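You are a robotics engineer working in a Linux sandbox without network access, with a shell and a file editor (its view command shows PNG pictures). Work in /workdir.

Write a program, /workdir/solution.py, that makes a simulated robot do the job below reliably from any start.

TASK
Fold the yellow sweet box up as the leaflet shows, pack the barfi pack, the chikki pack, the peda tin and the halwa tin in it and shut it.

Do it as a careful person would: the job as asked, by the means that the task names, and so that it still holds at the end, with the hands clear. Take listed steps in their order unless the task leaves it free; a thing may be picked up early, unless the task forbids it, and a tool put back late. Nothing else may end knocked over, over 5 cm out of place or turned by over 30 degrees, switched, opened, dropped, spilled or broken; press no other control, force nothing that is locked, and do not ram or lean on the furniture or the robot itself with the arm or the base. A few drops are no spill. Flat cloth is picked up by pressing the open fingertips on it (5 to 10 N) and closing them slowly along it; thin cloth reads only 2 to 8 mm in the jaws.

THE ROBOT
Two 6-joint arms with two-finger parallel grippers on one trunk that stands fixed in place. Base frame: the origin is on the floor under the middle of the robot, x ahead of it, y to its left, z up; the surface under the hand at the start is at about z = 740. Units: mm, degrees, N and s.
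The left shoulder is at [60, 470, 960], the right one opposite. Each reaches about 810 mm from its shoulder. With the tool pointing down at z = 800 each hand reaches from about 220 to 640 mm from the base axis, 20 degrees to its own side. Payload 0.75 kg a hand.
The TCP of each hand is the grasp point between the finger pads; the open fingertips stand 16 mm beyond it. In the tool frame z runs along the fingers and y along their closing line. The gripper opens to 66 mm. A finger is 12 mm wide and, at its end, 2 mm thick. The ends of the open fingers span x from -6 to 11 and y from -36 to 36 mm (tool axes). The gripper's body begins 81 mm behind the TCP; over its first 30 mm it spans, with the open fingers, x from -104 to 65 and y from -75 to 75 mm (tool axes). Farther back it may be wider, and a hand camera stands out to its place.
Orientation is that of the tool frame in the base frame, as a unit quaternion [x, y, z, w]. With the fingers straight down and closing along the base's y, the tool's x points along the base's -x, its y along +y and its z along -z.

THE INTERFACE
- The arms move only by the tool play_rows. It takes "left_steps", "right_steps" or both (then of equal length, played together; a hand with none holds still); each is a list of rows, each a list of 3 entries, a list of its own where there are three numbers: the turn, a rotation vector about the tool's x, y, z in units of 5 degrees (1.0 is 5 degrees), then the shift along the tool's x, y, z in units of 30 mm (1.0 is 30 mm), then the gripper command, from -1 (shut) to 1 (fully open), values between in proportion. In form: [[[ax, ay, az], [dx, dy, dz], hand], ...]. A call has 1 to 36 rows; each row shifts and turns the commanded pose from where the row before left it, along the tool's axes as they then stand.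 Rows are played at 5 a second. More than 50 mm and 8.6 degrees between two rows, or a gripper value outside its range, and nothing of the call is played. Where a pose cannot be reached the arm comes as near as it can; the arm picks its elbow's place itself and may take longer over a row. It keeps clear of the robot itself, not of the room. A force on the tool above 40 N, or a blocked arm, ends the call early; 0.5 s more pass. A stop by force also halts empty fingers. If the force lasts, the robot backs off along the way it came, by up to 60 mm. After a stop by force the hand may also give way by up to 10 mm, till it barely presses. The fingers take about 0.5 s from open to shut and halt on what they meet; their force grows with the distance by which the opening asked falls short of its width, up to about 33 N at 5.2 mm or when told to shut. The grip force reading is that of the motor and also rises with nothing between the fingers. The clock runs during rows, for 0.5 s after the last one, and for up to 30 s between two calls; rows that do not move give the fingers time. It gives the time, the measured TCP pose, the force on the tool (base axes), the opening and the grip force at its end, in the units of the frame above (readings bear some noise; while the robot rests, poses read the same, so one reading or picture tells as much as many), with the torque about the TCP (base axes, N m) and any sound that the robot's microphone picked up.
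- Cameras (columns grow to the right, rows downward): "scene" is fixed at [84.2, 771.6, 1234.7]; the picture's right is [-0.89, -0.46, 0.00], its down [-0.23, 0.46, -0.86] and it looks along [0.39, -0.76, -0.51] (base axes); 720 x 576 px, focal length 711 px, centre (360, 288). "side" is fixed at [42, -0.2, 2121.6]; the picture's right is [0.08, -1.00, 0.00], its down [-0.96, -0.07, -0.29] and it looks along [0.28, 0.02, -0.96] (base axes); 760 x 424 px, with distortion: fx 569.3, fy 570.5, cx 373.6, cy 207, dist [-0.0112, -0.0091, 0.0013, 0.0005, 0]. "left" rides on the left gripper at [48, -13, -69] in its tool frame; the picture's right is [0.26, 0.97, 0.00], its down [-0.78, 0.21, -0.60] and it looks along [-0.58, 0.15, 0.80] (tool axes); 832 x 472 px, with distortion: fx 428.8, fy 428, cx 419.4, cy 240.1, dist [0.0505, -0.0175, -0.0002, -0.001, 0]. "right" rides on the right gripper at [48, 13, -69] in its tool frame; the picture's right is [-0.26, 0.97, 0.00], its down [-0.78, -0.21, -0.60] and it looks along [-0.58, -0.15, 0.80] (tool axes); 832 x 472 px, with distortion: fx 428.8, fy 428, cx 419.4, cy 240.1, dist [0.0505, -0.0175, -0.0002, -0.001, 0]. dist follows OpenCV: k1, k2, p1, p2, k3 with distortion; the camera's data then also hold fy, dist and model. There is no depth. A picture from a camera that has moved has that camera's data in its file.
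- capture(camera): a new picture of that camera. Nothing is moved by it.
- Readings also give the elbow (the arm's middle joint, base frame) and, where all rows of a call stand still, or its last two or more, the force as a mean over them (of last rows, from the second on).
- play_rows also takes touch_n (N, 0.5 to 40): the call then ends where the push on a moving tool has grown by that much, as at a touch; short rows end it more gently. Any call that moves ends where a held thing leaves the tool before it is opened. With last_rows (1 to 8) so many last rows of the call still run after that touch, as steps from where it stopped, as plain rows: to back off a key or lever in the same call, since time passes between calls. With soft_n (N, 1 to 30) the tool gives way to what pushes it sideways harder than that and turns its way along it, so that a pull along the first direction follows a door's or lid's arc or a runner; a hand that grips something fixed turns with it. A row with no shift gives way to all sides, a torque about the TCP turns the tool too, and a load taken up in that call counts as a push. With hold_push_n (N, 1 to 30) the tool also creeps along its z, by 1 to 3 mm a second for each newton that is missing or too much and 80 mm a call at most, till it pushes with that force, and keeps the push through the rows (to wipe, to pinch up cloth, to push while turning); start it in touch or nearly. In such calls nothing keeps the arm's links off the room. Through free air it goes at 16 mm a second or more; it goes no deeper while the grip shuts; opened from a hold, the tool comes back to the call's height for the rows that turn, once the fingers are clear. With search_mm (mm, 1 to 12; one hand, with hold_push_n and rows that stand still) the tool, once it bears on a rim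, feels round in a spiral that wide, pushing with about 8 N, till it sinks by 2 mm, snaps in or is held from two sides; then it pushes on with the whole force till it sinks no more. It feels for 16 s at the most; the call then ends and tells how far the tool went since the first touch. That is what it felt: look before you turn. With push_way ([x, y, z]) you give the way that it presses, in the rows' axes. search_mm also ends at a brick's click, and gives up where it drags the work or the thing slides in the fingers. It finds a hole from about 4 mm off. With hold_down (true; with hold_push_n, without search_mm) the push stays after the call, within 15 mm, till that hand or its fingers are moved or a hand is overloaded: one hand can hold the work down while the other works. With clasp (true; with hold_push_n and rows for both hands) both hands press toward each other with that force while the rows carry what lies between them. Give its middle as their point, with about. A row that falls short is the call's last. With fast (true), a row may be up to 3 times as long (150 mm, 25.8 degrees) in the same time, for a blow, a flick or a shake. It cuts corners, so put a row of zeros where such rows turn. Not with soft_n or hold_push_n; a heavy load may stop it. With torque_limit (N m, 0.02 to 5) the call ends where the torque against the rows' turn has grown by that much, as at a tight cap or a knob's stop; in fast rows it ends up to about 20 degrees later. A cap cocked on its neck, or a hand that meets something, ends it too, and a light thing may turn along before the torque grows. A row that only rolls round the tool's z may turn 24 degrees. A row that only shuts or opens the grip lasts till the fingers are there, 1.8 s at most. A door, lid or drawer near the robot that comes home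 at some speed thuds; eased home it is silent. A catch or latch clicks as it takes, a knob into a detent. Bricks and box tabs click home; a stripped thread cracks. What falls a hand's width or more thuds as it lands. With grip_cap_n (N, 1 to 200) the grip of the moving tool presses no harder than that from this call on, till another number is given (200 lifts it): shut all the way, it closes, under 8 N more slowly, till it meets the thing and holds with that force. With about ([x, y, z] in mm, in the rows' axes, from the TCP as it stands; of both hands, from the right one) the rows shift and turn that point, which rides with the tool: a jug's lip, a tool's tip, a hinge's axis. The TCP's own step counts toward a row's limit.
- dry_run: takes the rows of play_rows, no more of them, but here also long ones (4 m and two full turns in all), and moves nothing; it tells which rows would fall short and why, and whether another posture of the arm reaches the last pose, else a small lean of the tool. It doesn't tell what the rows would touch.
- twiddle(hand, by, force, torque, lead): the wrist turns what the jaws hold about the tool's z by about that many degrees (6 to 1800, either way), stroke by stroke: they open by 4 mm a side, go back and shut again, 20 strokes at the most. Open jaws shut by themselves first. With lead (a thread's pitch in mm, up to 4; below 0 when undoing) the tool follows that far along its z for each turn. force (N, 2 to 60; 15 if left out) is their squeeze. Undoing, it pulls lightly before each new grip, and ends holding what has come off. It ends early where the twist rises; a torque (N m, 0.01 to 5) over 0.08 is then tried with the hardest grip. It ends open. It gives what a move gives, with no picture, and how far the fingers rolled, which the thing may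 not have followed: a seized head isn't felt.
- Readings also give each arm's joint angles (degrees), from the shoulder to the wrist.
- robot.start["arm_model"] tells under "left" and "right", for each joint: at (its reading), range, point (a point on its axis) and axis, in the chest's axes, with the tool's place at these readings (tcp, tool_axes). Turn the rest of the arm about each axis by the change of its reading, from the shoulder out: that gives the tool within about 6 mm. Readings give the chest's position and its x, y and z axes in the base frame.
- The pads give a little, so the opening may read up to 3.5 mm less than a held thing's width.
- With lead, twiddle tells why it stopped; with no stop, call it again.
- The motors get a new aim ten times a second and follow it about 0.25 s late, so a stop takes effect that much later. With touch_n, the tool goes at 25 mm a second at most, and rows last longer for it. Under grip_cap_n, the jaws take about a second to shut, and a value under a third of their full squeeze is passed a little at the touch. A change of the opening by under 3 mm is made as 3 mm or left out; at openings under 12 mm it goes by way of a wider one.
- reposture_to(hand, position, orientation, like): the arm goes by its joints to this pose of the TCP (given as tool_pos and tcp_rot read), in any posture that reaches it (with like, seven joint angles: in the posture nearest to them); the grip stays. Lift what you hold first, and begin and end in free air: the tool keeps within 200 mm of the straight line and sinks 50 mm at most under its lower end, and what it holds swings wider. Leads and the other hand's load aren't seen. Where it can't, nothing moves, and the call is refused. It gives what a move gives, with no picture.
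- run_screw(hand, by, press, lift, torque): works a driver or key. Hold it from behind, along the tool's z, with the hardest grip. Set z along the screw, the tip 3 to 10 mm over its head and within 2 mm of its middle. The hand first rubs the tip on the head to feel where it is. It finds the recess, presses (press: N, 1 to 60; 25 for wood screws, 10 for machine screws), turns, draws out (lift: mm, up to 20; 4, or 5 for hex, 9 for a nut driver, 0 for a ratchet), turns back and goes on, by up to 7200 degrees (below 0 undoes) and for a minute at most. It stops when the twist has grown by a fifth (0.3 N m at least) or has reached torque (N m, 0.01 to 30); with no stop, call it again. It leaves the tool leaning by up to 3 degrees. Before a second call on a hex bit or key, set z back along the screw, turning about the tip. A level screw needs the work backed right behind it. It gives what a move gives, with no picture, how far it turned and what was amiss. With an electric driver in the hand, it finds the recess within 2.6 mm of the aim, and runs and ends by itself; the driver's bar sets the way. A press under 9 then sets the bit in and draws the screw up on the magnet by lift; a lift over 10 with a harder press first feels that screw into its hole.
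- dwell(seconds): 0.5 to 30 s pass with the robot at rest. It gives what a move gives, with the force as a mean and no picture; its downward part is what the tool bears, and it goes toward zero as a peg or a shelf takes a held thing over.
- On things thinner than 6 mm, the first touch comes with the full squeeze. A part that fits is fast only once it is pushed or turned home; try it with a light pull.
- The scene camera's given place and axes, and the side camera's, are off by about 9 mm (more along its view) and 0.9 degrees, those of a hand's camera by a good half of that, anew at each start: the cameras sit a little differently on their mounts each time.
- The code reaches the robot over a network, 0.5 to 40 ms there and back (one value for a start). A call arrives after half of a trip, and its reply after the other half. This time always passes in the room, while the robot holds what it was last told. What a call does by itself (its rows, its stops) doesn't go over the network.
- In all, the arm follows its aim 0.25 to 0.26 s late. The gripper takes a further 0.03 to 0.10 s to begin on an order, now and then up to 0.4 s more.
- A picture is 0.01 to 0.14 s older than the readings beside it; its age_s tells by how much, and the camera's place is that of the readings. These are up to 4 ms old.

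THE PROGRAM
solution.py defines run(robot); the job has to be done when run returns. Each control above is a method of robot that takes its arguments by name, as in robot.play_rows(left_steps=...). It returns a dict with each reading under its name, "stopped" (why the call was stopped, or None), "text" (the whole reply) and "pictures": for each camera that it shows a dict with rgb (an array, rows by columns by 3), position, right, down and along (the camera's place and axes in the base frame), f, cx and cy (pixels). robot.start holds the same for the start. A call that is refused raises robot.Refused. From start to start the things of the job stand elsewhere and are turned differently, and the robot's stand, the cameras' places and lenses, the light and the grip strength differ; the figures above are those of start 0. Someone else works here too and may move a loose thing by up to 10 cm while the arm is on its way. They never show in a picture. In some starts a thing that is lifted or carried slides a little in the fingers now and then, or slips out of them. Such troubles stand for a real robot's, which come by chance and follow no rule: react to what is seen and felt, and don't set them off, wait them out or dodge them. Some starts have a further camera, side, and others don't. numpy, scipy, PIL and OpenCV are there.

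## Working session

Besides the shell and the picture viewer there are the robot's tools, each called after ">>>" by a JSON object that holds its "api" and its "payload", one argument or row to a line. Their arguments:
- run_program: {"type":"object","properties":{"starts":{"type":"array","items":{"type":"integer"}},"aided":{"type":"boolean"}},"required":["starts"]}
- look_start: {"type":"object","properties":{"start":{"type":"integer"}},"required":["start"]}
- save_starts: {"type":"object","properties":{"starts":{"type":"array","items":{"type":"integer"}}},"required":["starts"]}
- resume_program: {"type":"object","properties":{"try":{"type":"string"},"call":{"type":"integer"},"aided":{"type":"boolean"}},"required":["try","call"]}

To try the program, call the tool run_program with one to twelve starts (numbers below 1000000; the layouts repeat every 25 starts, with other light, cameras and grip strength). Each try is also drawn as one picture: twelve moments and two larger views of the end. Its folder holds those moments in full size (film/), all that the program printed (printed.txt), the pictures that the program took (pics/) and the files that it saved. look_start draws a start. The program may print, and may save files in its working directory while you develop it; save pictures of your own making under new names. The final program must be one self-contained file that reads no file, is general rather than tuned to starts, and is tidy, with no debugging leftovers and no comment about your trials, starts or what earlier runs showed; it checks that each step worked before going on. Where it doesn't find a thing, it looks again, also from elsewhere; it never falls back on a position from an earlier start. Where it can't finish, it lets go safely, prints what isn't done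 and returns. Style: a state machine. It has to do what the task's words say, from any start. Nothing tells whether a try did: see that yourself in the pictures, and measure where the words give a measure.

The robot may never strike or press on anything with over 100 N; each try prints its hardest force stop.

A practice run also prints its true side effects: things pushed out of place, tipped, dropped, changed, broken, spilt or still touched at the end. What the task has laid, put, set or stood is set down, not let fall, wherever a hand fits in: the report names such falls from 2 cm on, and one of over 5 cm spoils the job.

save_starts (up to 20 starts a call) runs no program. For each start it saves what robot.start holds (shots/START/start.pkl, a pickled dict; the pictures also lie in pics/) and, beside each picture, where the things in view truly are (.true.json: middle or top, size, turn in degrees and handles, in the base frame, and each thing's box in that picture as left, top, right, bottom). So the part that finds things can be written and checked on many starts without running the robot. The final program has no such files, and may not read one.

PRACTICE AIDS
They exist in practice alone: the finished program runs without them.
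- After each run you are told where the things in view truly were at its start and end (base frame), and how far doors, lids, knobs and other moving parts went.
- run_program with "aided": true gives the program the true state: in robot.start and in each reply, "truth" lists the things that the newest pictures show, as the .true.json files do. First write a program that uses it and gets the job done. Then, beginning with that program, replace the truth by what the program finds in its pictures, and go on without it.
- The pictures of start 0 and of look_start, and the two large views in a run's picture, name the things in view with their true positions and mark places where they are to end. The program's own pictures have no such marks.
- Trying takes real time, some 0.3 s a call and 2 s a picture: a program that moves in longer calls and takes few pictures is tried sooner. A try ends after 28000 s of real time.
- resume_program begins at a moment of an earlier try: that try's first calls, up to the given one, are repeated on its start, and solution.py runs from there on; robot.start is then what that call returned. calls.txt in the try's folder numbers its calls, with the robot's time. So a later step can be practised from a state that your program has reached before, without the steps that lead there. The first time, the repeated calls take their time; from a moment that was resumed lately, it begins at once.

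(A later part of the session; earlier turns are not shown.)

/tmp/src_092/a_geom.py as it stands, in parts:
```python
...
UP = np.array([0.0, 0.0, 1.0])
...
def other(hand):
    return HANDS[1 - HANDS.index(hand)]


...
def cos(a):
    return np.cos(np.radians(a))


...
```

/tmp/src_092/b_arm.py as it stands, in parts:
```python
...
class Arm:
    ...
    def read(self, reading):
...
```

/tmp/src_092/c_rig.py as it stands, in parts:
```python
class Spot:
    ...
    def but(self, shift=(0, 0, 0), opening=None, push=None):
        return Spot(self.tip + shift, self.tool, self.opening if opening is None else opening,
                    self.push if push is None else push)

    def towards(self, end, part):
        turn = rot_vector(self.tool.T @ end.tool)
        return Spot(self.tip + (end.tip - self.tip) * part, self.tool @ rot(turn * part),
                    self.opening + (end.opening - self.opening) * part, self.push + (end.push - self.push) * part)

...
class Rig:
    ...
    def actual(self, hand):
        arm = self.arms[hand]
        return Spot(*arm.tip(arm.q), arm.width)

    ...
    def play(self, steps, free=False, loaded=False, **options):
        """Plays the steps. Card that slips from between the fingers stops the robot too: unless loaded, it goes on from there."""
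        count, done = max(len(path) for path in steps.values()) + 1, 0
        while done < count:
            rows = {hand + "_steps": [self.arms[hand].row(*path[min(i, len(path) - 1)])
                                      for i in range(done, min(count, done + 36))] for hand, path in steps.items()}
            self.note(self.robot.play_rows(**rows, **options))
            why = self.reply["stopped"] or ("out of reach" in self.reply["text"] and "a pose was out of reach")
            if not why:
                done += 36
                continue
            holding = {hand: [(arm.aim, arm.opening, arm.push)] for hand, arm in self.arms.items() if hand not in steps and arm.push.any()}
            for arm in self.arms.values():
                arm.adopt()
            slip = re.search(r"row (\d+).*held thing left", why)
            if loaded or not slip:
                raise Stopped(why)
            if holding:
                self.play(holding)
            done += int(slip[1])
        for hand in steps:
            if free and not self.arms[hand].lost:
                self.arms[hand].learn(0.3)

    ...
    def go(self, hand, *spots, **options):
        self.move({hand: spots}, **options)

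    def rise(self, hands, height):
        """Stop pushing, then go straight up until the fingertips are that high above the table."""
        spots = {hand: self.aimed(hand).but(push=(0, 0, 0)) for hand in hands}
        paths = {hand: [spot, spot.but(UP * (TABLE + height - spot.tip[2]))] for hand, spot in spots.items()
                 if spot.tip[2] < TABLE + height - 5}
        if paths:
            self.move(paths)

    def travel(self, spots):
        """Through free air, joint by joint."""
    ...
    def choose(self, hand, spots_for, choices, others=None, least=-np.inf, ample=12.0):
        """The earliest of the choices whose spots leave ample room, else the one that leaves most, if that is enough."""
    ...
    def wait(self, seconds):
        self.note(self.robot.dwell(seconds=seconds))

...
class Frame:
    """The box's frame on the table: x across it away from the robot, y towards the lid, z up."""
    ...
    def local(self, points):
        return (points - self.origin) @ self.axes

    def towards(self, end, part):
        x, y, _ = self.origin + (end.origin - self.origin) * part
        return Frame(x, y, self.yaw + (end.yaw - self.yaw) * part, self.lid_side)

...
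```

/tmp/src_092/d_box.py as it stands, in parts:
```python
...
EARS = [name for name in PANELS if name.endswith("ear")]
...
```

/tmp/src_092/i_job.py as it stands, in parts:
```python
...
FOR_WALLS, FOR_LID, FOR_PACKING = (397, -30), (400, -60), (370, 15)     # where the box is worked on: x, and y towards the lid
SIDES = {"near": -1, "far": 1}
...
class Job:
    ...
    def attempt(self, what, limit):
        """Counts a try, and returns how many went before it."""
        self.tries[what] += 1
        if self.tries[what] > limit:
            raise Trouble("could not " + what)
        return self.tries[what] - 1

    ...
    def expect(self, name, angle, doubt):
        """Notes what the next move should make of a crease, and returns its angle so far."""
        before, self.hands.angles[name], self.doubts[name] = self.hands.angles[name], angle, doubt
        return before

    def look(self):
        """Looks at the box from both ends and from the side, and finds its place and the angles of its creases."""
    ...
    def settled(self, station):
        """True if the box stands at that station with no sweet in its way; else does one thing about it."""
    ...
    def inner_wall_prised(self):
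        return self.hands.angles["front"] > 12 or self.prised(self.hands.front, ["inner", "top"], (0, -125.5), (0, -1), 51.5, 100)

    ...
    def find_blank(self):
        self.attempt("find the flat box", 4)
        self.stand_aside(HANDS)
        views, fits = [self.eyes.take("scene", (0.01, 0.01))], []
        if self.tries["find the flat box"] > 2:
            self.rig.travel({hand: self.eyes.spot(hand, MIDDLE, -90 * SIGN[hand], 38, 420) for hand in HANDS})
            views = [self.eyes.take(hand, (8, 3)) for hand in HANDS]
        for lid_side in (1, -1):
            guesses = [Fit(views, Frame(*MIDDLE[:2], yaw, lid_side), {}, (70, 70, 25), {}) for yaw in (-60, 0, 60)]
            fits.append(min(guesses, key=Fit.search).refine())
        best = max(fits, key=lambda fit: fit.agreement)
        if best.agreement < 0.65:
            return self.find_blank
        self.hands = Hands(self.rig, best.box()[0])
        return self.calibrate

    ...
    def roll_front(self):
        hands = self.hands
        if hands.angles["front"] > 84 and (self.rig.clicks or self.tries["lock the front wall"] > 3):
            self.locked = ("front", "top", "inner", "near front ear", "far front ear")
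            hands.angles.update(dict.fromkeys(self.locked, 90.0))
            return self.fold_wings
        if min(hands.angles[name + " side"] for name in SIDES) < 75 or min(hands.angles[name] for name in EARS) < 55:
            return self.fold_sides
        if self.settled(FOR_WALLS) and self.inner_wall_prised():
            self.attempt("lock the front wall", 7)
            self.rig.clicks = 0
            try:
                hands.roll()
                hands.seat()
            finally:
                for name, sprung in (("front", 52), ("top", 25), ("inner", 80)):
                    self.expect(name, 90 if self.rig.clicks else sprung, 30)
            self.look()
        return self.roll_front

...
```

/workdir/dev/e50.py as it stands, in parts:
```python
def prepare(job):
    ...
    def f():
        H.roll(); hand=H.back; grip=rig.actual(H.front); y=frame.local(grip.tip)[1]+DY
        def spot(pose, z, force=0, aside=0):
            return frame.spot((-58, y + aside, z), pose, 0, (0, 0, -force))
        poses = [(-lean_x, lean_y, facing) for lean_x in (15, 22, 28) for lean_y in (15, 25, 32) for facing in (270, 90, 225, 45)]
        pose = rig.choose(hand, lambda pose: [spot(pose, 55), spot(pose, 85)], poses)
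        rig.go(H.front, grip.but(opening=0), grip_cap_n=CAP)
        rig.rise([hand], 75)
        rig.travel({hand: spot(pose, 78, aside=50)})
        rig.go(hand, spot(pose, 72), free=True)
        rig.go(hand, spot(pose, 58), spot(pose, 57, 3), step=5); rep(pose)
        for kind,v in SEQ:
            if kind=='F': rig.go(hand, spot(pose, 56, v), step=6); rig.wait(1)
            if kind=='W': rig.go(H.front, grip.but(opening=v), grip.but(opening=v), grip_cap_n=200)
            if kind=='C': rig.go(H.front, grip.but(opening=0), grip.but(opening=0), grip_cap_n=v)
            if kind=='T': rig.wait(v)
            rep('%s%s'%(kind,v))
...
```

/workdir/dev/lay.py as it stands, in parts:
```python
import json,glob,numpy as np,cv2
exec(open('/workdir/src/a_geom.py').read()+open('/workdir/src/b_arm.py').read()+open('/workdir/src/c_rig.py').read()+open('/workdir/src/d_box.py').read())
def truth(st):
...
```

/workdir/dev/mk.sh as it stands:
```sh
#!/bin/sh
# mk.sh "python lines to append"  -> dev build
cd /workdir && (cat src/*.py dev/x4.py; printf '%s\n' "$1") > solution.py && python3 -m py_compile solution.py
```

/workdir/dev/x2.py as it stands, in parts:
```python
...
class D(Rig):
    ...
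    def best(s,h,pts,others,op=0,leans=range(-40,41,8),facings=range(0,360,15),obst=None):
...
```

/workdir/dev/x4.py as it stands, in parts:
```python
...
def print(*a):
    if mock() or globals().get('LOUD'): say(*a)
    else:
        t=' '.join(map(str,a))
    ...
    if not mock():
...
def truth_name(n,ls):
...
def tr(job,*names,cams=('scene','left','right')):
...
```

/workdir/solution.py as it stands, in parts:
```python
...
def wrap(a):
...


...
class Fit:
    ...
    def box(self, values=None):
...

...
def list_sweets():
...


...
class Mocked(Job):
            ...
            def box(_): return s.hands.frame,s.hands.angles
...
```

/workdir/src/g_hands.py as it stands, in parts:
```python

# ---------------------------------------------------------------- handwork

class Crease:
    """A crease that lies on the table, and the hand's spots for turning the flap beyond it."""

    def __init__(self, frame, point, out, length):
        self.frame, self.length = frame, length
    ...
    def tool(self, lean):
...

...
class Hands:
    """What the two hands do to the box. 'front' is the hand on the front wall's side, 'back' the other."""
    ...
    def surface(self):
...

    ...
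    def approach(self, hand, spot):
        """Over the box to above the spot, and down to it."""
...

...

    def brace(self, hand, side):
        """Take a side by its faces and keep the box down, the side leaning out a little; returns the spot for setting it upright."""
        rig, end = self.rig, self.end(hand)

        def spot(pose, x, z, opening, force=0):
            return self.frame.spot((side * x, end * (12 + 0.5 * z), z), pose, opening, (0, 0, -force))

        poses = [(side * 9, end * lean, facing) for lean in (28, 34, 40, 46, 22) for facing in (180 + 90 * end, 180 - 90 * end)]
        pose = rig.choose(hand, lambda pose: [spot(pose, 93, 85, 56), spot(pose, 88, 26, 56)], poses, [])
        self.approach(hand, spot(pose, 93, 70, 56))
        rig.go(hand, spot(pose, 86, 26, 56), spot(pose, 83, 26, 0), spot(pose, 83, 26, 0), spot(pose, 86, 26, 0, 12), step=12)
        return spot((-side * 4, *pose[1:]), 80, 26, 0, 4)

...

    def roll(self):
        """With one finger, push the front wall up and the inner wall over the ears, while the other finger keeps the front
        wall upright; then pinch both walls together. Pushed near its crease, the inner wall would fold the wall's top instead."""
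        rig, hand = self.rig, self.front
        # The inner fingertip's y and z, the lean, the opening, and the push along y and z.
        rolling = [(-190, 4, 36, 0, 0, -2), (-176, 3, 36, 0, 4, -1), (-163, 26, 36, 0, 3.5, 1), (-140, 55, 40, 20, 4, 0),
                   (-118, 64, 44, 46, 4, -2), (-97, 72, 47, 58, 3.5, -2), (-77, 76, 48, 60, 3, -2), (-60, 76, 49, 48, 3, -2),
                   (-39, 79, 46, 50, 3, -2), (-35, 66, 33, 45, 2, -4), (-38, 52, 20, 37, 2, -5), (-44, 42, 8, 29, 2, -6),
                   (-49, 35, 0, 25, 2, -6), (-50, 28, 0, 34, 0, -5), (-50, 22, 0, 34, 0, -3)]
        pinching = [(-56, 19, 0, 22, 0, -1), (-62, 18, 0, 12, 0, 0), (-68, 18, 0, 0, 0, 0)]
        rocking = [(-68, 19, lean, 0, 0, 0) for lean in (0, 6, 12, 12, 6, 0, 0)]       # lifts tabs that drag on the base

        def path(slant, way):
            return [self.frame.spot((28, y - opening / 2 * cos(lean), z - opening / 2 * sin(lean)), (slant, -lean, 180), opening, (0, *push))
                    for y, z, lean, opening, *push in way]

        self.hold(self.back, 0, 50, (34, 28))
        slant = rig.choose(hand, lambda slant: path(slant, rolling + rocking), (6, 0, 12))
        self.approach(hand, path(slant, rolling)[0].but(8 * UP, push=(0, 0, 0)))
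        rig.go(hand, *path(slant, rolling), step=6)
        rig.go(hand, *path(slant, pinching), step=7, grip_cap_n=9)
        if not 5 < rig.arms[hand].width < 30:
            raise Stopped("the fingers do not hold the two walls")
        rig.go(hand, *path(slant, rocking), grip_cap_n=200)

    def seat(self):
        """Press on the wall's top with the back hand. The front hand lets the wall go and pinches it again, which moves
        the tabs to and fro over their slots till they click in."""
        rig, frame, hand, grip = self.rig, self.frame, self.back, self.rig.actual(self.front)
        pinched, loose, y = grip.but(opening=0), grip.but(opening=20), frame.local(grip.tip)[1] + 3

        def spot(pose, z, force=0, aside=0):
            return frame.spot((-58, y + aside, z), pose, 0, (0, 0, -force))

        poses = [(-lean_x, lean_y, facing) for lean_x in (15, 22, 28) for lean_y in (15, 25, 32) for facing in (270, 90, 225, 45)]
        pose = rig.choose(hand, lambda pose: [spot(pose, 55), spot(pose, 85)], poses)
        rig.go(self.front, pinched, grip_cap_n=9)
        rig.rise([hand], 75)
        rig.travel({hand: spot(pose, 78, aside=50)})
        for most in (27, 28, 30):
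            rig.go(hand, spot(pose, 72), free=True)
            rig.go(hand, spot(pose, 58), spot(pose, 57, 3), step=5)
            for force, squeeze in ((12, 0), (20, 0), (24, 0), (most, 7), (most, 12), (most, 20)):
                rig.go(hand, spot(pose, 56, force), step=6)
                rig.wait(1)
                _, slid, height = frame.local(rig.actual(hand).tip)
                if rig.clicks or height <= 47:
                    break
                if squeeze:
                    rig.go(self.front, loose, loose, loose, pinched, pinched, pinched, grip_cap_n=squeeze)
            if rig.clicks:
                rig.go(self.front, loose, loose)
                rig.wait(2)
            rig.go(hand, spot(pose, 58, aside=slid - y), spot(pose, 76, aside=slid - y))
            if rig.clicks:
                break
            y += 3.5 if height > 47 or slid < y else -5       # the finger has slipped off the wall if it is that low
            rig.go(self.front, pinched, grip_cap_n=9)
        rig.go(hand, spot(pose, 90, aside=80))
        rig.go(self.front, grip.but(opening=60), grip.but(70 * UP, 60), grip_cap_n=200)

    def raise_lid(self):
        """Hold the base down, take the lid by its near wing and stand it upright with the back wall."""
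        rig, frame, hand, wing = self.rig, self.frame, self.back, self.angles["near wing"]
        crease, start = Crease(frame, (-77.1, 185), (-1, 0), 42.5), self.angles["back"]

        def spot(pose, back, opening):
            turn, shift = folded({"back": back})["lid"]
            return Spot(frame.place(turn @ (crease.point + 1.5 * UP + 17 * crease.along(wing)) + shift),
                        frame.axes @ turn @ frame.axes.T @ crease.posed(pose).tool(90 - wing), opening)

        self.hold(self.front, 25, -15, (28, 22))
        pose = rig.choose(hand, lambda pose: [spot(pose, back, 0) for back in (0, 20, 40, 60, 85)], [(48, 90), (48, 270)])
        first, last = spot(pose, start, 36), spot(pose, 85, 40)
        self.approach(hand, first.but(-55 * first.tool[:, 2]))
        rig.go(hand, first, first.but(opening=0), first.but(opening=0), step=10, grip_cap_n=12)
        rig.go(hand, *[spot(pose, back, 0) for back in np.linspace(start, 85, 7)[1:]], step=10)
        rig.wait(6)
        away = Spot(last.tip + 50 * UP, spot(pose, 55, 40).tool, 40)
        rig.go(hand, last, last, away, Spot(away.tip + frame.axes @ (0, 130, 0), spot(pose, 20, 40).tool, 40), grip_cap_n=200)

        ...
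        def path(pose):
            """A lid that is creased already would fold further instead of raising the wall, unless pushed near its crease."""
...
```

```bash
cd /workdir; for r in runs/08[34]_* runs/092_start1[127]; do n=$(grep -m1 click $r/trace.txt | cut -d' ' -f1); s=$(grep -m1 'seat' $r/log.txt | cut -d' ' -f1); echo "$r seat from $s click $n: $(awk -v a=$s -v b=$n '$1>=a && $1<=b && $2=="dwel"' $r/log.txt | sed -E 's/.* l F\[([^]]*)\] w([0-9]+) g([0-9]+) r F\[([^]]*)\] w([0-9]+) g([0-9]+)/\1 w\2 g\3 \4 w\5 g\6/' | awk '{ if ($4=="w0") printf "%s(%s,%s,%s) ",$3,$8,$9,$10; else printf "%s(%s,%s,%s) ",$8,$3,$4,$5}')"; done
```

```text
runs/083_start0 seat from 249 click 300: 7(8,w13,g5) 16(6,w10,g6) 19(10,w8,g18) 24(15,w8,g18) 27(16,w8,g18) 16(23,w8,g18) 17(9,w9,g7) 27(-5,w9,g7) 
runs/083_start13 seat from 264 click 274: 18(6,w9,g10) 26(1,w9,g10) 
runs/083_start2 seat from 268 click 316: 7(8,w12,g7) 16(8,w9,g5) 19(10,w8,g20) 23(15,w8,g20) 25(19,w8,g20) 30(22,w8,g19) 17(11,w8,g14) 24(-1,w8,g14) 
runs/083_start7 seat from 294 click 304: 17(7,w9,g8) 24(0,w9,g8) 
runs/084_start13 seat from 274 click 291: 18(7,w16,g6) 26(1,w9,g6) 31(4,w8,g20) 35(5,w8,g21) 
runs/084_start3 seat from 289 click 395: 21(0,w21,g6) 27(2,w17,g7) 30(0,w10,g5) 32(7,w8,g13) 35(9,w9,g13) 19(-4,w64,g0) 19(10,w9,g8) 25(0,w9,g9) 
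runs/084_start5 seat from 372 click 386: 17(6,w15,g6) 25(0,w9,g7) 29(4,w9,g8) 
runs/084_start6 seat from 283 click 300: 19(0,w20,g6) 27(0,w15,g7) 31(-1,w8,g15) 34(6,w8,g16) 
runs/084_start8 seat from 255 click 265: 22(8,w18,g7) 27(1,w10,g8) 
runs/092_start11 seat from 264 click 277: 18(3,w17,g7) 24(0,w9,g15) 26(3,w9,g16) 
runs/092_start12 seat from 325 click 356: 15(3,w14,g7) 26(3,w14,g8) 29(2,w13,g8) 32(4,w13,g7) 38(4,w13,g8) 18(9,w9,g13) 25(-1,w9,g14) 
runs/092_start17 seat from 297 click 311: 20(3,w14,g7) 26(-1,w9,g8) 29(4,w9,g8) 
```

```bash
cd /workdir; python3 - <<'E'
s=open('dev/e50.py').read()
s=s.replace("            if kind=='T'","            if kind=='Y':\n                rig.go(hand, spot(pose, 58), spot(pose, 72)); y+=v; rig.go(hand, spot(pose, 72),free=True); rig.go(hand, spot(pose, 58), spot(pose, 57, 3), step=5)\n            if kind=='T'")
open('dev/e50.py','w').write(s)
E
sh dev/mk.sh "RESUME='083_start0:239 084_start3:280 092_start12:315 092_start17:287 092_start9:285'
DY=6; CAP=9; SEQ=[('W',9.3),('F',14),('F',22),('F',26),('T',3),('T',10),('F',5),('F',26),('Y',-4),('F',14),('F',22),('F',26)]
$(cat dev/e50.py)"
```

```text
(no output)
```

>>> {"api": "resume_program", "payload": {
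  "try": "084_start3",
  "call": 280,
  "aided": true
}}

```text
start 3: the program ran to its end; ended at 791 s after 49 calls; force stops 0; side effects: sweet box front is still touched; sweet box roll is still touched; sweet box inner is still touched; picture: runs/116_start3/film.png
truly, at the start (base frame, mm): yellow sweet box middle [423.0, 17.0, 741.0], turned 31.0 degrees; barfi pack middle [414.0, -290.0, 751.0], turned -146.0 degrees; yellow sweet box inside top [422.0, 18.0, 743.0], turned 31.0 degrees; chikki pack middle [588.0, -298.0, 750.0], turned -83.0 degrees; peda tin middle [430.0, 362.0, 751.0], turned -12.0 degrees; halwa tin middle [621.0, 384.0, 751.0], turned 40.0 degrees; yellow sweet box lid middle [326.0, 180.0, 741.0], turned to -0.0 degrees (shut 90.0, open 0.0); yellow sweet box right lid wing middle [407.0, 232.0, 741.0], turned to 0.0 degrees (shut 90.0, open 0.0); yellow sweet box back wall middle [373.0, 101.0, 741.0], turned to -0.0 degrees (shut 90.0, open 0.0); yellow sweet box right back ear middle [465.0, 155.0, 741.0], turned to 0.0 degrees (shut 90.0, open 0.0); yellow sweet box lid flap middle [281.0, 255.0, 741.0], turned to 0.0 degrees (shut 90.0, open 0.0); yellow sweet box left front ear middle [381.0, -122.0, 741.0], turned to -0.0 degrees (shut 90.0, open 0.0); yellow sweet box left side middle [331.0, -38.0, 741.0], turned to -0.0 degrees (shut 90.0, open 0.0); yellow sweet box left lid wing middle [242.0, 133.0, 741.0], turned to 0.0 degrees (shut 90.0, open 0.0); yellow sweet box left back ear middle [281.0, 45.0, 741.0], turned to 0.0 degrees (shut 90.0, open 0.0); yellow sweet box right side middle [515.0, 72.0, 741.0], turned to -0.0 degrees (shut 90.0, open 0.0)
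truly, at the end (base frame, mm): yellow sweet box middle [389.0, -37.0, 742.0], turned -3.0 degrees; barfi pack middle [423.0, -315.0, 751.0], turned -146.0 degrees; yellow sweet box inside top [389.0, -36.0, 743.0], turned -3.0 degrees; chikki pack middle [588.0, -298.0, 750.0], turned -83.0 degrees; peda tin middle [430.0, 362.0, 751.0], turned -12.0 degrees; halwa tin middle [621.0, 384.0, 751.0], turned 40.0 degrees; yellow sweet box wall top middle [385.0, -106.0, 794.0], turned to 71.0 degrees (shut 90.0, open 0.0); yellow sweet box inner wall middle [385.0, -102.0, 769.0], turned to 107.9 degrees (shut 90.0, open 0.0); yellow sweet box right front ear middle [436.0, -109.0, 766.0], turned to 89.6 degrees (shut 90.0, open 0.0); yellow sweet box front wall middle [385.0, -109.0, 767.0], turned to 89.8 degrees (shut 90.0, open 0.0); yellow sweet box left front ear middle [333.0, -103.0, 766.0], turned to 89.6 degrees (shut 90.0, open 0.0); yellow sweet box left side middle [308.0, -33.0, 767.0], turned to 91.7 degrees (shut 90.0, open 0.0); yellow sweet box right side middle [470.0, -42.0, 767.0], turned to 91.7 degrees (shut 90.0, open 0.0); yellow sweet box left back ear middle [341.0, 36.0, 766.0], turned to 86.4 degrees (shut 90.0, open 0.0); yellow sweet box right back ear middle [445.0, 28.0, 766.0], turned to 89.1 degrees (shut 90.0, open 0.0); yellow sweet box back wall middle [395.0, 60.0, 742.0], turned to -0.0 degrees (shut 90.0, open 0.0)
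truly, parts that move: yellow sweet box lid turns from 90 (shut) to 0 (open) degrees: -0 at the start, -0 to -0 on the way, -0 at the end; yellow sweet box right lid wing turns from 90 (shut) to 0 (open) degrees: 0 at the start, 0 to 0.2 on the way, 0.2 at the end; yellow sweet box back wall turns from 90 (shut) to 0 (open) degrees: -0 at the start, -0.2 to 0.2 on the way, -0 at the end; yellow sweet box right back ear turns from 90 (shut) to 0 (open) degrees: 0 at the start, 0 to 89.4 on the way, 89.1 at the end; yellow sweet box lid flap turns from 90 (shut) to 0 (open) degrees: 0 at the start, 0 to 0.2 on the way, 0.2 at the end; yellow sweet box left front ear turns from 90 (shut) to 0 (open) degrees: -0 at the start, -0 to 90.1 on the way, 89.6 at the end; yellow sweet box left side turns from 90 (shut) to 0 (open) degrees: -0 at the start, -0 to 91.9 on the way, 91.7 at the end; yellow sweet box left lid wing turns from 90 (shut) to 0 (open) degrees: 0 at the start, 0 to 0.5 on the way, 0.5 at the end
295 (-15, 15, 270) w8.7 g10 [-2.  2.  5.] [-59.6  53.8] 0 90.5 58.1 120.9 tab -64.91
297 W9.3 w12.0 g4 [0. 2. 8.] [-60.2  54.3] 0 90.3 55.8 118.5 tab -60.95
300 F14 w12.7 g0 [ 2. -5. 18.] [-59.   53.2] 0 90.2 66.8 111.9 tab -64.19
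303 F22 w9.4 g1 [-1.  2. 24.] [-58.7  52. ] 0 90.0 69.0 110.6 tab -64.90
306 F26 w9.7 g2 [ 3. -6. 31.] [-59.2  52. ] 0 89.9 70.3 108.9 tab -64.50
308 T3 w9.9 g2 [ 2. -4. 30.] [-58.9  51.8] 0 89.8 70.9 108.0 tab -64.22
310 T10 w9.9 g2 [ 2. -3. 31.] [-58.6  52.3] 0 89.8 71.2 107.6 tab -64.12
313 F5 w9.9 g2 [-1.  3. -1.] [-58.9  53.3] 0 90.0 66.5 112.0 tab -64.04
316 F26 w9.7 g2 [ 3. -7. 30.] [-58.1  51.6] 0 89.9 70.2 109.0 tab -64.50
320 Y-4 w9.7 g2 [-2.  4.  5.] [-63.5  54.4] 0 90.1 66.3 112.4 tab -64.22
323 F14 w9.7 g2 [ 2. -4. 19.] [-63.4  53.5] 0 90.0 69.0 110.1 tab -64.46
326 F22 w9.7 g2 [  4. -10.  26.] [-63.   52.8] 0 89.9 70.5 108.5 tab -64.32
329 F26 w9.9 g2 [ 3. -7. 30.] [-62.9  52.8] 0 89.8 71.0 107.9 tab -64.21
DONE 329 t=791 {'bring the box to its place of work': 3, 'fold the far side': 2}
```

```bash
cd /workdir; cat > /tmp/t2.py <<'E'
import pickle,glob,numpy as np
for r in sorted(glob.glob('runs/08[34]_*')+glob.glob('runs/092_*')):
    out=[]; seated=False
    for f in sorted(glob.glob(r+'/look*.pkl')):
        d=pickle.load(open(f,'rb')); T=d['T']
        if 'left side' not in T or 'right side' not in T or T['left side']['now']<60: continue
        s='%.1f/%.1f'%(T['left side']['now'],T['right side']['now'])
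        if T['front wall']['now']>80 and not seated: seated=True; out.append('|')
        out.append(s)
    i=out.index('|') if '|' in out else len(out)
    print(r,*out[:i+2],'..',*out[-1:])
E
python3 /tmp/t2.py
```

```text
runs/083_start0 92.4/92.6 92.3/91.9 91.9/91.9 91.9/91.9 91.9/91.9 90.0/91.7 | 90.3/91.5 .. 89.6/91.1
runs/083_start13 90.6/93.0 91.2/92.8 90.9/91.9 90.5/91.9 91.6/91.9 | 91.5/88.8 .. 89.8/89.4
runs/083_start2 93.0/88.3 92.8/88.8 91.0/88.5 91.9/88.3 91.9/89.2 91.3/89.0 | 91.4/89.3 .. 90.2/89.4
runs/083_start7 93.5/87.0 93.4/87.5 91.9/87.2 91.9/86.8 91.9/86.8 91.9/87.8 | 88.9/88.9 .. 89.3/89.2
runs/084_start13 91.4/92.9 91.9/92.8 91.6/91.9 91.4/91.9 91.3/91.9 91.9/91.8 | 91.5/90.6 .. 91.1/89.1
runs/084_start3 92.5/70.7 92.4/70.4 92.3/93.1 92.2/91.9 91.9/91.9 91.9/91.9 91.9/91.9 91.7/91.7 91.7/91.7 91.7/91.7 89.5/91.7 89.5/91.7 | 89.7/91.5 .. 89.7/91.4
runs/084_start5 93.3/87.6 93.2/87.5 93.1/88.1 91.9/87.8 91.9/87.6 91.9/88.4 | 91.5/90.5 .. 90.8/90.0
runs/084_start6 92.5/93.9 92.4/91.9 91.9/91.9 91.9/91.9 91.8/91.9 | 91.5/90.7 .. 90.0/90.5
runs/084_start8 93.1/88.2 93.0/88.7 92.0/88.3 92.0/88.2 91.9/89.1 | 90.4/90.4 .. 89.5/90.0
runs/092_start10 ..
runs/092_start11 93.1/84.2 92.9/93.8 92.8/91.9 90.5/91.9 91.9/91.9 91.9/91.9 | 91.5/90.4 .. 89.7/89.9
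runs/092_start12 93.4/86.8 93.3/87.2 93.2/87.0 91.9/86.8 91.9/86.7 91.9/87.6 | 91.3/88.9 .. 90.2/89.8
runs/092_start14 ..
runs/092_start17 86.6/93.5 86.5/93.4 87.1/93.3 86.8/91.9 86.6/91.9 86.5/91.9 87.4/91.9 | 90.0/91.4 .. 89.7/90.0
runs/092_start9 92.2/86.1 92.1/95.3 91.9/94.9 91.7/91.9 91.9/91.9 91.9/91.9 91.9/91.9 91.5/91.5 91.4/91.5 91.3/91.4 91.2/91.4 91.2/91.4 91.1/91.4 91.1/91.3 91.0/91.3 .. 91.0/91.3
```

```bash
cd /workdir; python3 - <<'E'
s=open('src/g_hands.py').read()
a=s.index('    def brace(self'); b=s.index('    def roll(self')
s=s[:a]+'''    def brace(self, hand, side, then):
        """Take a side by its faces and keep the box down, the side leaning out; returns the spot that sets it to the angle 'then'."""
        rig, end = self.rig, self.end(hand)

        def spot(pose, x, z, opening, force=0):
            return self.frame.spot((side * x, end * (12 + 0.5 * z), z), pose, opening, (0, 0, -force))

        poses = [(side * 9, end * lean, facing) for lean in (28, 34, 40, 46, 22) for facing in (180 + 90 * end, 180 - 90 * end)]
        pose = rig.choose(hand, lambda pose: [spot(pose, 93, 85, 56), spot(pose, 88, 26, 56)], poses, [])
        self.approach(hand, spot(pose, 93, 70, 56))
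        rig.go(hand, spot(pose, 86, 26, 56), spot(pose, 83, 26, 0), spot(pose, 83, 26, 0), spot(pose, 86, 26, 0, 12), step=12)
        return spot((side * (90 - then), *pose[1:]), 81.6 + 26 * cos(then), 26, 0, 4)

    def unbrace(self, hand, spot):
        self.rig.go(hand, spot)
        self.rig.wait(3)
        spot = spot.but(push=(0, 0, 0))
        self.rig.go(hand, spot, spot.but(opening=50), spot.but(-70 * spot.tool[:, 2], 50))

    def fold_ear(self, side, end):
        """Brace the side, sweep its ear round and pinch it flat against the side."""
        rig = self.rig
        hand = self.back if end > 0 else self.front

        def spot(pose, x, y, opening, z=26):
            return self.frame.spot((side * (x + opening / 2), end * y, z), pose, opening)

        upright = self.brace(other(hand), side, SIDE_ANGLE)
        poses = [(lean_x, end * lean_y, facing) for lean_y in (10, 16, 22, 28, 34) for lean_x in (0, -side * 8) for facing in (270, 90)]
        pose = rig.choose(hand, lambda pose: [spot(pose, 132, 74, 0), spot(pose, 108, 108, 0), spot(pose, 42, 60, 64),
                                              spot(pose, 77, 36, 12)], poses)
        self.approach(hand, spot(pose, 132, 74, 0))
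        rig.go(hand, spot(pose, 122, 91, 0), spot(pose, 105, 102, 0), spot(pose, 80, 107, 24), spot(pose, 58, 100, 48), spot(pose, 44, 82, 62),
               spot(pose, 42, 60, 64), spot(pose, 46, 38, 58), spot(pose, 66, 36, 32), spot(pose, 77, 36, 12), step=8)
        rig.go(hand, spot(pose, 52, 42, 56), spot(pose, 44, 50, 64), spot(pose, 44, 50, 64, 80), spot(pose, 10, 100, 64, 95), step=12)
        self.unbrace(other(hand), upright)

'''+s[b:]
a=s.index('    def seat(self'); b=s.index('    def raise_lid(self')
s=s[:a]+'''    def seat(self):
        """Press on the wall's top with the back hand till the tabs click, while the front hand keeps them over their slots."""
        rig, frame, hand, grip = self.rig, self.frame, self.back, self.rig.actual(self.front)
        y = frame.local(grip.tip)[1] + 3

        def spot(pose, z, force=0, aside=0):
            return frame.spot((-58, y + aside, z), pose, 0, (0, 0, -force))

        poses = [(-lean_x, lean_y, facing) for lean_x in (15, 22, 28) for lean_y in (15, 25, 32) for facing in (270, 90, 225, 45)]
        pose = rig.choose(hand, lambda pose: [spot(pose, 55), spot(pose, 85)], poses)
        rig.rise([hand], 75)
        rig.travel({hand: spot(pose, 78, aside=50)})
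        for gap in (9.3, 8.7, 9.9):
            rig.go(self.front, *[grip.but(opening=gap)] * 7, grip_cap_n=200)
            rig.go(hand, spot(pose, 72), free=True)
            rig.go(hand, spot(pose, 58), spot(pose, 57, 3), step=5)
            for force, pinch in ((12, False), (20, False), (26, False), (26, True)):
                if pinch:
                    rig.go(self.front, *[grip.but(opening=0)] * 3, grip_cap_n=5)
                rig.go(hand, spot(pose, 56, force), step=6)
                rig.wait(1)
                _, slid, height = frame.local(rig.actual(hand).tip)
                if rig.clicks or height < 47:
                    break
            if rig.clicks:
                rig.go(self.front, *[grip.but(opening=20)] * 2)
                rig.wait(2)
            rig.go(hand, spot(pose, 58, aside=slid - y), spot(pose, 76, aside=slid - y))
            if rig.clicks:
                break
            if height < 47:         # the finger has slipped off the wall
                y -= 5 * np.sign(slid - y)
            rig.go(self.front, *[grip.but(opening=0)] * 3, grip_cap_n=200)
        rig.go(hand, spot(pose, 90, aside=80))
        rig.go(self.front, grip.but(opening=60), grip.but(70 * UP, 60), grip_cap_n=200)

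'''+s[b:]
s=s.replace('''# ---------------------------------------------------------------- handwork

''','''# ---------------------------------------------------------------- handwork

SIDE_ANGLE = 87.0       # the sides are left leaning out a little: the front wall's top cannot pass sides that lean in


''')
open('src/g_hands.py','w').write(s)
s=open('src/i_job.py').read()
old=s[s.index('        if min(hands.angles[name + " side"] for name in SIDES) < 75'):s.index('        if self.settled(FOR_WALLS) and self.inner_wall_prised():\n            self.attempt("lock')]
s=s.replace(old,'''        if min(hands.angles[name] for name in EARS) < 55:
            return self.fold_ears
        for name, side in SIDES.items():
            angle = hands.angles[name + " side"]
            if not 80 < angle < 90.5 and self.tries["set the %s side" % name] < 2 + self.tries["lock the front wall"]:
                if self.settled(FOR_WALLS):
                    self.attempt("set the %s side" % name, 9)
                    self.expect(name + " side", SIDE_ANGLE, 6)
                    hands.unbrace(hands.back, hands.brace(hands.back, side, SIDE_ANGLE + (6 if angle < 85 else -2)))
                    self.look()
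                return self.roll_front
''')
open('src/i_job.py','w').write(s)
E
cat > dev/e51.py <<'E'
def prepare(job):
    rig=job.rig; H=job.hands; wait=rig.wait
    def rep():
        if H.angles['near side']>0 and any(f.name=='seat' for f in traceback.extract_stack()):
            ar=rig.arms[H.front]; R=rig.robot; tr(job,'front','top','inner',cams=(H.front,'scene')); f,to,i=[R.T[truth_name(n,1)]['now'] for n in ('front','top','inner')]
            print(R.n,'w%.1f'%(ar.width),rig.arms[H.back].force.round(),H.frame.local(rig.actual(H.back).tip)[1:],rig.clicks,f,to,i,'tab %.2f'%(-71.6-51*cos(f)-6.8*cos(f+to)-50.4*cos(f+to+i)))
    rig.wait=lambda s:(wait(s),rep())
E
sh dev/mk.sh "RESUME='083_start0:239 084_start3:280 092_start12:315 092_start17:287 092_start9:285'
UNTIL='fold_wings'; LOUD=1
$(cat dev/e51.py)"; grep -h "look" runs/092_start1[127]/trace.txt runs/084_start*/trace.txt | grep -o "[nf]s=[0-9]*([0-9]*)" | tr '\n' ' '
```

```text
ns=23(22) fs=11(12) fs=27(26) fs=85(84) ns=93(93) fs=94(94) fs=90(90) ns=90(90) ns=21(21) fs=8(9) fs=25(25) fs=87(87) ns=94(93) fs=90(90) ns=90(90) fs=93(90) ns=93(90) ns=20(21) fs=6(8) fs=24(25) fs=87(87) ns=94(94) fs=90(90) fs=87(90) ns=91(90) fs=92(90) ns=20(21) fs=7(8) fs=24(24) fs=92(91) ns=93(93) fs=89(91) ns=89(89) fs=92(91) ns=92(89) ns=21(20) fs=14(14) fs=71(71) ns=93(92) fs=94(93) ns=90(90) ns=21(21) fs=22(22) fs=88(88) ns=94(93) fs=91(90) ns=21(21) fs=16(17) fs=94(94) ns=93(92) fs=91(91) ns=21(21) fs=11(11) fs=28(28) fs=89(88) ns=94(93) ns=90(92) fs=92(90) 
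```

>>> {"api": "resume_program", "payload": {
  "try": "084_start3",
  "call": 280,
  "aided": true
}}

```text
start 3: the program ran to its end; ended at 836 s after 61 calls; force stops 0; side effects: none; picture: runs/117_start3/film.png
truly, at the start (base frame, mm): yellow sweet box middle [423.0, 17.0, 741.0], turned 31.0 degrees; barfi pack middle [414.0, -290.0, 751.0], turned -146.0 degrees; yellow sweet box inside top [422.0, 18.0, 743.0], turned 31.0 degrees; chikki pack middle [588.0, -298.0, 750.0], turned -83.0 degrees; peda tin middle [430.0, 362.0, 751.0], turned -12.0 degrees; halwa tin middle [621.0, 384.0, 751.0], turned 40.0 degrees; yellow sweet box lid middle [326.0, 180.0, 741.0], turned to -0.0 degrees (shut 90.0, open 0.0); yellow sweet box right lid wing middle [407.0, 232.0, 741.0], turned to 0.0 degrees (shut 90.0, open 0.0); yellow sweet box back wall middle [373.0, 101.0, 741.0], turned to -0.0 degrees (shut 90.0, open 0.0); yellow sweet box right back ear middle [465.0, 155.0, 741.0], turned to 0.0 degrees (shut 90.0, open 0.0); yellow sweet box lid flap middle [281.0, 255.0, 741.0], turned to 0.0 degrees (shut 90.0, open 0.0); yellow sweet box left front ear middle [381.0, -122.0, 741.0], turned to -0.0 degrees (shut 90.0, open 0.0); yellow sweet box left side middle [331.0, -38.0, 741.0], turned to -0.0 degrees (shut 90.0, open 0.0); yellow sweet box left lid wing middle [242.0, 133.0, 741.0], turned to 0.0 degrees (shut 90.0, open 0.0); yellow sweet box left back ear middle [281.0, 45.0, 741.0], turned to 0.0 degrees (shut 90.0, open 0.0); yellow sweet box right side middle [515.0, 72.0, 741.0], turned to -0.0 degrees (shut 90.0, open 0.0)
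truly, at the end (base frame, mm): yellow sweet box middle [392.0, -31.0, 741.0], turned -3.0 degrees; barfi pack middle [423.0, -315.0, 751.0], turned -146.0 degrees; yellow sweet box inside top [392.0, -30.0, 743.0], turned -3.0 degrees; chikki pack middle [588.0, -298.0, 750.0], turned -83.0 degrees; peda tin middle [430.0, 362.0, 751.0], turned -12.0 degrees; halwa tin middle [621.0, 384.0, 751.0], turned 40.0 degrees; yellow sweet box wall top middle [389.0, -100.0, 792.0], turned to 92.4 degrees (shut 90.0, open 0.0); yellow sweet box front wall middle [389.0, -103.0, 767.0], turned to 89.4 degrees (shut 90.0, open 0.0); yellow sweet box inner wall middle [389.0, -96.0, 767.0], turned to 86.8 degrees (shut 90.0, open 0.0); yellow sweet box right front ear middle [441.0, -102.0, 767.0], turned to 89.6 degrees (shut 90.0, open 0.0); yellow sweet box left front ear middle [337.0, -97.0, 767.0], turned to 89.6 degrees (shut 90.0, open 0.0); yellow sweet box lid flap middle [405.0, 245.0, 742.0], turned to 0.2 degrees (shut 90.0, open 0.0); yellow sweet box right side middle [474.0, -35.0, 767.0], turned to 89.7 degrees (shut 90.0, open 0.0); yellow sweet box left side middle [311.0, -27.0, 767.0], turned to 89.7 degrees (shut 90.0, open 0.0); yellow sweet box lid middle [401.0, 158.0, 742.0], turned to -0.0 degrees (shut 90.0, open 0.0); yellow sweet box left lid wing middle [305.0, 165.0, 742.0], turned to 0.4 degrees (shut 90.0, open 0.0)
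truly, parts that move: yellow sweet box lid turns from 90 (shut) to 0 (open) degrees: -0 at the start, -0.1 to -0 on the way, -0 at the end; yellow sweet box right lid wing turns from 90 (shut) to 0 (open) degrees: 0 at the start, 0 to 0.2 on the way, 0.2 at the end; yellow sweet box back wall turns from 90 (shut) to 0 (open) degrees: -0 at the start, -0.3 to 0.2 on the way, 0 at the end; yellow sweet box right back ear turns from 90 (shut) to 0 (open) degrees: 0 at the start, 0 to 89.4 on the way, 88.4 at the end; yellow sweet box lid flap turns from 90 (shut) to 0 (open) degrees: 0 at the start, 0 to 0.2 on the way, 0.2 at the end; yellow sweet box left front ear turns from 90 (shut) to 0 (open) degrees: -0 at the start, -0 to 90 on the way, 89.6 at the end; yellow sweet box left side turns from 90 (shut) to 0 (open) degrees: -0 at the start, -0 to 91.9 on the way, 89.7 at the end; yellow sweet box left lid wing turns from 90 (shut) to 0 (open) degrees: 0 at the start, 0 to 0.5 on the way, 0.4 at the end
280 == roll_front t=708
292 look 0.93 [393 -30 -0] e-0.4,2.9,0.6 to=8(1) in=10(16) fs=92(92) ffe=109(88) fbe=74(89) ns=86(86) nfe=93(89) nbe=84(78)
304 look 0.97 [392 -27 -2] e-0.4,3.6,0.5 fs=86(86) ffe=90(88) fbe=78(88) nfe=90(89) nbe=79(78)
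319 seat >> stopped in row 3 (right hand): the held thing left the tool; the commanded pose is now the measured one
321 w9.2 [-1.  2.  1.] [-60.9  53.9] 0 90.5 60.2 118.7 tab -64.70
324 w9.0 [ 1. -6. 14.] [-61.   52.7] 0 90.5 62.2 117.4 tab -65.20
325 seat >> heard: click, click
327 w9.2 [ 4. -8. 31.] [-60.1  50.7] 2 90.5 85.8 94.7 tab -65.25
330 w20.2 [ 3. -6. 32.] [-59.4  49.6] 2 90.5 93.5 86.9 tab -65.16
341 look 1.00 [392 -27 -2] e-0.1,4.4,0.6 fr=92(89) to=91(92) in=90(87) fs=90(90) ffe=84(90) fbe=83(88) ns=90(90)
341 == fold_wings t=836
until 341
```

```bash
cd /workdir; grep -A34 "^314 " runs/117_start3/log.txt; grep "held thing" runs/117_start3/trace.txt
```

```text
314 play roll_front.seat.rise l F[-1  0 -5] w0 g26 r F[-9 -8  8] w8 g29
      l e[ 0.4 -0.7 -1.4]
315 play roll_front.seat.travel l F[-3  8  1] w0 g26 r F[-7 -6  8] w8 g30
      l e[ 0.8  0.2 -0.5]
316 play roll_front.seat l F[-3  6  1] w0 g26 r F[ 4  4 -3] w10 g6
      r e[-0.5 -1.4  0.1]
317 play roll_front.seat l F[-5 12  1] w0 g26 r F[ 5  4 -2] w10 g6
      l e[ 1.1 -0.1  0.8]
318 play roll_front.seat l F[-3  6  6] w0 g26 r F[ 4  3 -4] w10 g5
      l e[-0.3  1.6 -2.5]
319 play roll_front.seat l F[-1  3  1] w0 g26 r F[4 4 1] w9 g3
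      l e[-0.6  2.1 -2.2]
320 dwel seat.<lambda>.wait l F[-1  2  1] w0 g26 r F[5 4 0] w9 g3
321 capt <lambda>.rep.tr {'camera': 'right'}
322 play roll_front.seat l F[ 2 -6 14] w0 g26 r F[ 4  2 -2] w9 g3
      l e[-0.4  2.4 -2.9]
323 dwel seat.<lambda>.wait l F[ 1 -6 14] w0 g25 r F[ 4  3 -1] w9 g3
324 capt <lambda>.rep.tr {'camera': 'right'}
325 play roll_front.seat l F[ 5 -8 34] w0 g26 r F[ 3  2 -3] w9 g4
      l e[-0.2  3.2 -4.8]
326 dwel seat.<lambda>.wait l F[ 4 -8 31] w0 g26 r F[ 2  3 -1] w9 g4
327 capt <lambda>.rep.tr {'camera': 'right'}
328 play roll_front.seat l F[ 4 -7 31] w0 g26 r F[ 4  4 -2] w20 g0
      r e[-0.5 -2.  -0.4]
329 dwel seat.<lambda>.wait l F[ 3 -6 32] w0 g26 r F[ 3  3 -1] w20 g0
330 capt <lambda>.rep.tr {'camera': 'right'}
331 play roll_front.seat l F[ 2 -4 -4] w0 g25 r F[ 3  2 -2] w20 g0
      l e[ 0.2  1.2 -3. ]
332 play roll_front.seat l F[  6 -10  -3] w0 g25 r F[ 3  2 -2] w20 g0
      l e[-0.7  1.  -3.4]
333 play roll_front.seat l F[  5 -11  -3] w0 g26 r F[ 1  2 -5] w60 g0
      r e[-1.7 -0.4 -5.8]
334 play look.part.rise l F[ 0  1 -5] w0 g26 r F[ 0  1 -5] w60 g0
      l e[ 0.   0.6 -2.6] r e[-2.5 -1.1 -6.6]
335 play roll_front.look.part l F[ 5 -8 -3] w0 g26 r F[ 9  8 -2] w60 g0
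319 seat >> stopped in row 3 (right hand): the held thing left the tool; the commanded pose is now the measured one
```

```bash
cd /workdir; python3 - <<'E'
s=open('src/g_hands.py').read()
s=s.replace("for gap in (9.3, 8.7, 9.9):","for gap in (9.6, 9.0, 10.2):")
open('src/g_hands.py','w').write(s)
s=open('src/c_rig.py').read()
s=s.replace("            done += int(slip[1])\n","            done = min(done + int(slip[1]), count - 1)\n")
open('src/c_rig.py','w').write(s)
s=open('src/i_job.py').read()
s=s.replace('''        self.hands = Hands(self.rig, best.box()[0])
''','''        frame = best.box()[0]
        if cos(frame.yaw) < 0:
            frame = Frame(*frame.origin[:2], wrap(frame.yaw + 180), -frame.lid_side)
        self.hands = Hands(self.rig, frame)
''')
open('src/i_job.py','w').write(s)
E
sh dev/mk.sh ""; cat dev/mock.py; cat > /tmp/t3.py <<'E'
import sys,pickle,glob,json
sys.path.insert(0,'/workdir')
from solution import *
for n in range(25):
    T={}
    for f in glob.glob('/workdir/shots/%d/**/*.true.json'%n,recursive=True):
        J=json.load(open(f))
        for t in (J if isinstance(J,list) else J['things']):
            if 'size' in t and t['name']!='yellow sweet box inside': T[t['name']]=t
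    b=T['yellow sweet box']; ls=1 if abs(b['yaw'])<90 else -1
    fr=Frame(*b['centre'][:2],b['yaw'] if ls>0 else wrap(b['yaw']+180),ls)
    st=lambda p:Frame(p[0],p[1]*ls,0,ls)
    out=[]
    for w in list_sweets():
        if w.name not in T: out.append('?'); continue
        p=np.array(T[w.name]['centre'][:2])
        d=lambda pts:np.linalg.norm(pts[:,:2]-p,axis=1).min()-w.radius
        up={'front':90,'top':90,'inner':90}
        out.append('%s(%3.0f,%4.0f) W%3.0f L%3.0f P%3.0f s%3.0f'%(w.name[0],p[0],p[1]*ls,d(surface(st(FOR_WALLS),{})),d(surface(st(FOR_LID),up)),d(surface(st(FOR_PACKING),up)),min(d(surface(fr.towards(st(FOR_WALLS),k),{})) for k in np.linspace(.1,.9,9))))
    print(n,ls,' | '.join(out))
E
python3 /tmp/t3.py
```

```text
"""Offline stand-in that only follows rows; used to check reach and clearance before a real try."""
import sys, pickle, json, glob, numpy as np, os
from scipy.spatial.transform import Rotation as Rot
class Mock:
    class Refused(Exception): pass
    def __init__(s,st,G):
        s.G=G; s.start=pickle.load(open(f'/workdir/shots/{st}/start.pkl','rb')); T={}
        for f in glob.glob(f'/workdir/shots/{st}/pics/*.true.json'):
            for t in json.load(open(f))['things']: T[t['name']]=t
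        s.start['truth']=list(T.values()); s.r=dict(s.start)
        s.cmd={h:(np.array(s.r[h+'_tool_pos']),Rot.from_quat(s.r[h+'_tcp_rot']).as_matrix()) for h in('left','right')}
    def play_rows(s,left_steps=None,right_steps=None,**kw):
        s.r=dict(s.r,text='',truth=[],stopped=None)
        for h,rows in (('left',left_steps),('right',right_steps)):
            p,R=s.cmd[h]
            for a,d,g in rows or []:
                if np.linalg.norm(a)*5>8.6 and not (np.linalg.norm(a[:2])<1e-3) or np.linalg.norm(d)*30>50: print('ROW TOO LONG',h,a,d)
                p=p+R@np.array(d)*30; R=R@Rot.from_rotvec(np.radians(a)*5).as_matrix(); s.r[h+'_width']=33*(g+1)
            s.cmd[h]=p,R; q=s.G['inverse'](h,p-199.7*R[:,2],R)
            s.r[h+'_tool_pos']=p; s.r[h+'_tcp_rot']=Rot.from_matrix(R).as_quat(); s.r[h+'_joint angles']=np.insert(q,2,0)
        return s.r
    def reposture_to(s,**k): return s.r
    def dwell(s,seconds): return s.r
    def capture(s,camera): return {'truth':[],'pictures':{}}
if __name__=='__main__':
    os.chdir('/tmp'); G={}; exec(open('/workdir/solution.py').read(),G); G['MOCK']=True; G['run'](Mock(int(sys.argv[1]),G))
```

```bash
cd /workdir; sed -i 's/    print(n,ls/    say(n,ls/' /tmp/t3.py; python3 /tmp/t3.py; rm -f trace.txt
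```

```text
0 1 b(463,-405) W157 L181 P255 s167 | c(467,-297) W 51 L 75 P148 s 61 | p(728, 275) W199 L208 P215 s206 | h(440, 388) W 95 L125 P 51 s 67
1 -1 b(406, 399) W 93 L123 P 48 s 26 | c(589, 343) W115 L130 P101 s 28 | p(383,-247) W 15 L 65 P128 s 20 | h(471,-318) W 84 L107 P181 s 91
2 1 b(458,-296) W 48 L 74 P146 s 38 | c(691,-195) W137 L127 P180 s 63 | p(585, 444) W193 L216 P178 s172 | h(490, 383) W 95 L123 P 67 s 94
3 1 b(414,-290) W 43 L 87 P145 s 51 | c(588,-298) W111 L 93 P174 s106 | p(430, 362) W 69 L 99 P 24 s 50 | h(621, 384) W176 L192 P165 s179
4 1 b(377,-422) W174 L205 P282 s168 | c(495,-452) W208 L228 P303 s210 | p(536, 279) W 54 L 61 P 32 s 54 | h(580, 379) W141 L160 P135 s146
5 1 b(331,-398) W150 L174 P252 s160 | c(494,-306) W 65 L 82 P157 s 69 | p(520, 356) W 83 L108 P 75 s 17 | h(342, 288) W -4 L 25 P-18 s -8
6 1 b(431,-435) W187 L216 P286 s123 | c(326,-334) W 88 L111 P189 s 70 | p(360, 347) W 54 L 84 P 10 s 62 | h(334, 253) W-21 L -9 P -9 s-20
7 1 b(273,-371) W133 L146 P221 s 80 | c(479,-457) W211 L233 P308 s138 | p(383, 248) W-23 L-15 P-14 s-22 | h(255, 262) W 39 L 63 P-12 s 48
8 1 b(489,-401) W156 L176 P251 s119 | c(600,-330) W141 L127 P207 s101 | p(649, 301) W140 L158 P143 s141 | h(472, 346) W 55 L 84 P 29 s 58
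9 1 b(644,-427) W241 L232 P313 s163 | c(443,-365) W118 L146 P217 s 44 | p(435, 243) W-19 L-19 P-13 s-24 | h(590, 332) W123 L136 P107 s110
10 1 b(447,-443) W195 L221 P293 s115 | c(638,-434) W245 L237 P318 s158 | p(523, 320) W 59 L 79 P 55 s 66 | h(334, 274) W-18 L 12 P-21 s -9
11 1 b(383,-371) W124 L158 P231 s 94 | c(621,-398) W206 L197 P278 s149 | p(543, 289) W 64 L 73 P 43 s 66 | h(659, 149) W118 L115 P136 s100
12 1 b(507,-298) W 60 L 73 P149 s 26 | c(494,-445) W201 L221 P296 s151 | p(468, 346) W 54 L 83 P 25 s 63 | h(276, 226) W -2 L 27 P-21 s  3
13 -1 b(348, 486) W180 L210 P135 s185 | c(358, 345) W 40 L 70 P -4 s 45 | p(390,-305) W 73 L115 P179 s 13 | h(698,-348) W238 L215 P290 s204
14 1 b(323,-366) W119 L141 P219 s113 | c(641,-400) W220 L208 P288 s211 | p(493, 300) W 23 L 45 P 26 s 35 | h(421, 371) W 78 L108 P 33 s 75
15 1 b(260,-327) W 97 L104 P177 s 73 | c(498,-320) W 79 L 96 P171 s 30 | p(269, 257) W 29 L 49 P-22 s 14 | h(280, 412) W130 L159 P 79 s136
16 1 b(351,-310) W 62 L 90 P171 s 52 | c(459,-300) W 53 L 79 P151 s 50 | p(421, 297) W  4 L 34 P-12 s  0 | h(599, 259) W 75 L 93 P 85 s 84
17 -1 b(412, 322) W 16 L 46 P-28 s  1 | c(653, 400) W200 L215 P187 s132 | p(543,-407) W188 L196 P275 s188 | h(585,-283) W111 L 91 P171 s114
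18 1 b(417,-397) W149 L183 P250 s124 | c(536,-305) W 80 L 82 P162 s 61 | p(474, 358) W 67 L 96 P 38 s 69 | h(597, 394) W163 L183 P157 s141
19 -1 b(378, 393) W 87 L117 P 42 s 56 | c(384, 482) W177 L207 P132 s137 | p(494,-317) W 87 L105 P180 s 92 | h(378,-230) W -3 L 51 P116 s  4
20 1 b(351,-342) W 94 L121 P201 s 81 | c(542,-381) W151 L159 P237 s139 | p(412, 337) W 44 L 74 P -1 s 47 | h(623, 347) W155 L171 P142 s124
21 1 b(404,-307) W 62 L107 P164 s 22 | c(509,-328) W 90 L104 P180 s 61 | p(336, 309) W 16 L 46 P-19 s 22 | h(435, 345) W 52 L 82 P  8 s 56
22 -1 b(353, 371) W 65 L 95 P 20 s 34 | c(470, 476) W172 L202 P131 s107 | p(383,-290) W 57 L 98 P167 s 63 | h(601,-261) W109 L 85 P161 s108
23 1 b(401,-352) W106 L147 P208 s 90 | c(495,-313) W 72 L 89 P164 s 72 | p(483, 292) W 11 L 34 P 15 s  8 | h(294, 324) W 46 L 73 P -5 s 50
24 1 b(534,-425) W189 L201 P278 s130 | c(413,-314) W 68 L109 P169 s 21 | p(403, 358) W 65 L 95 P 20 s 71 | h(282, 283) W 32 L 49 P -8 s 40
```

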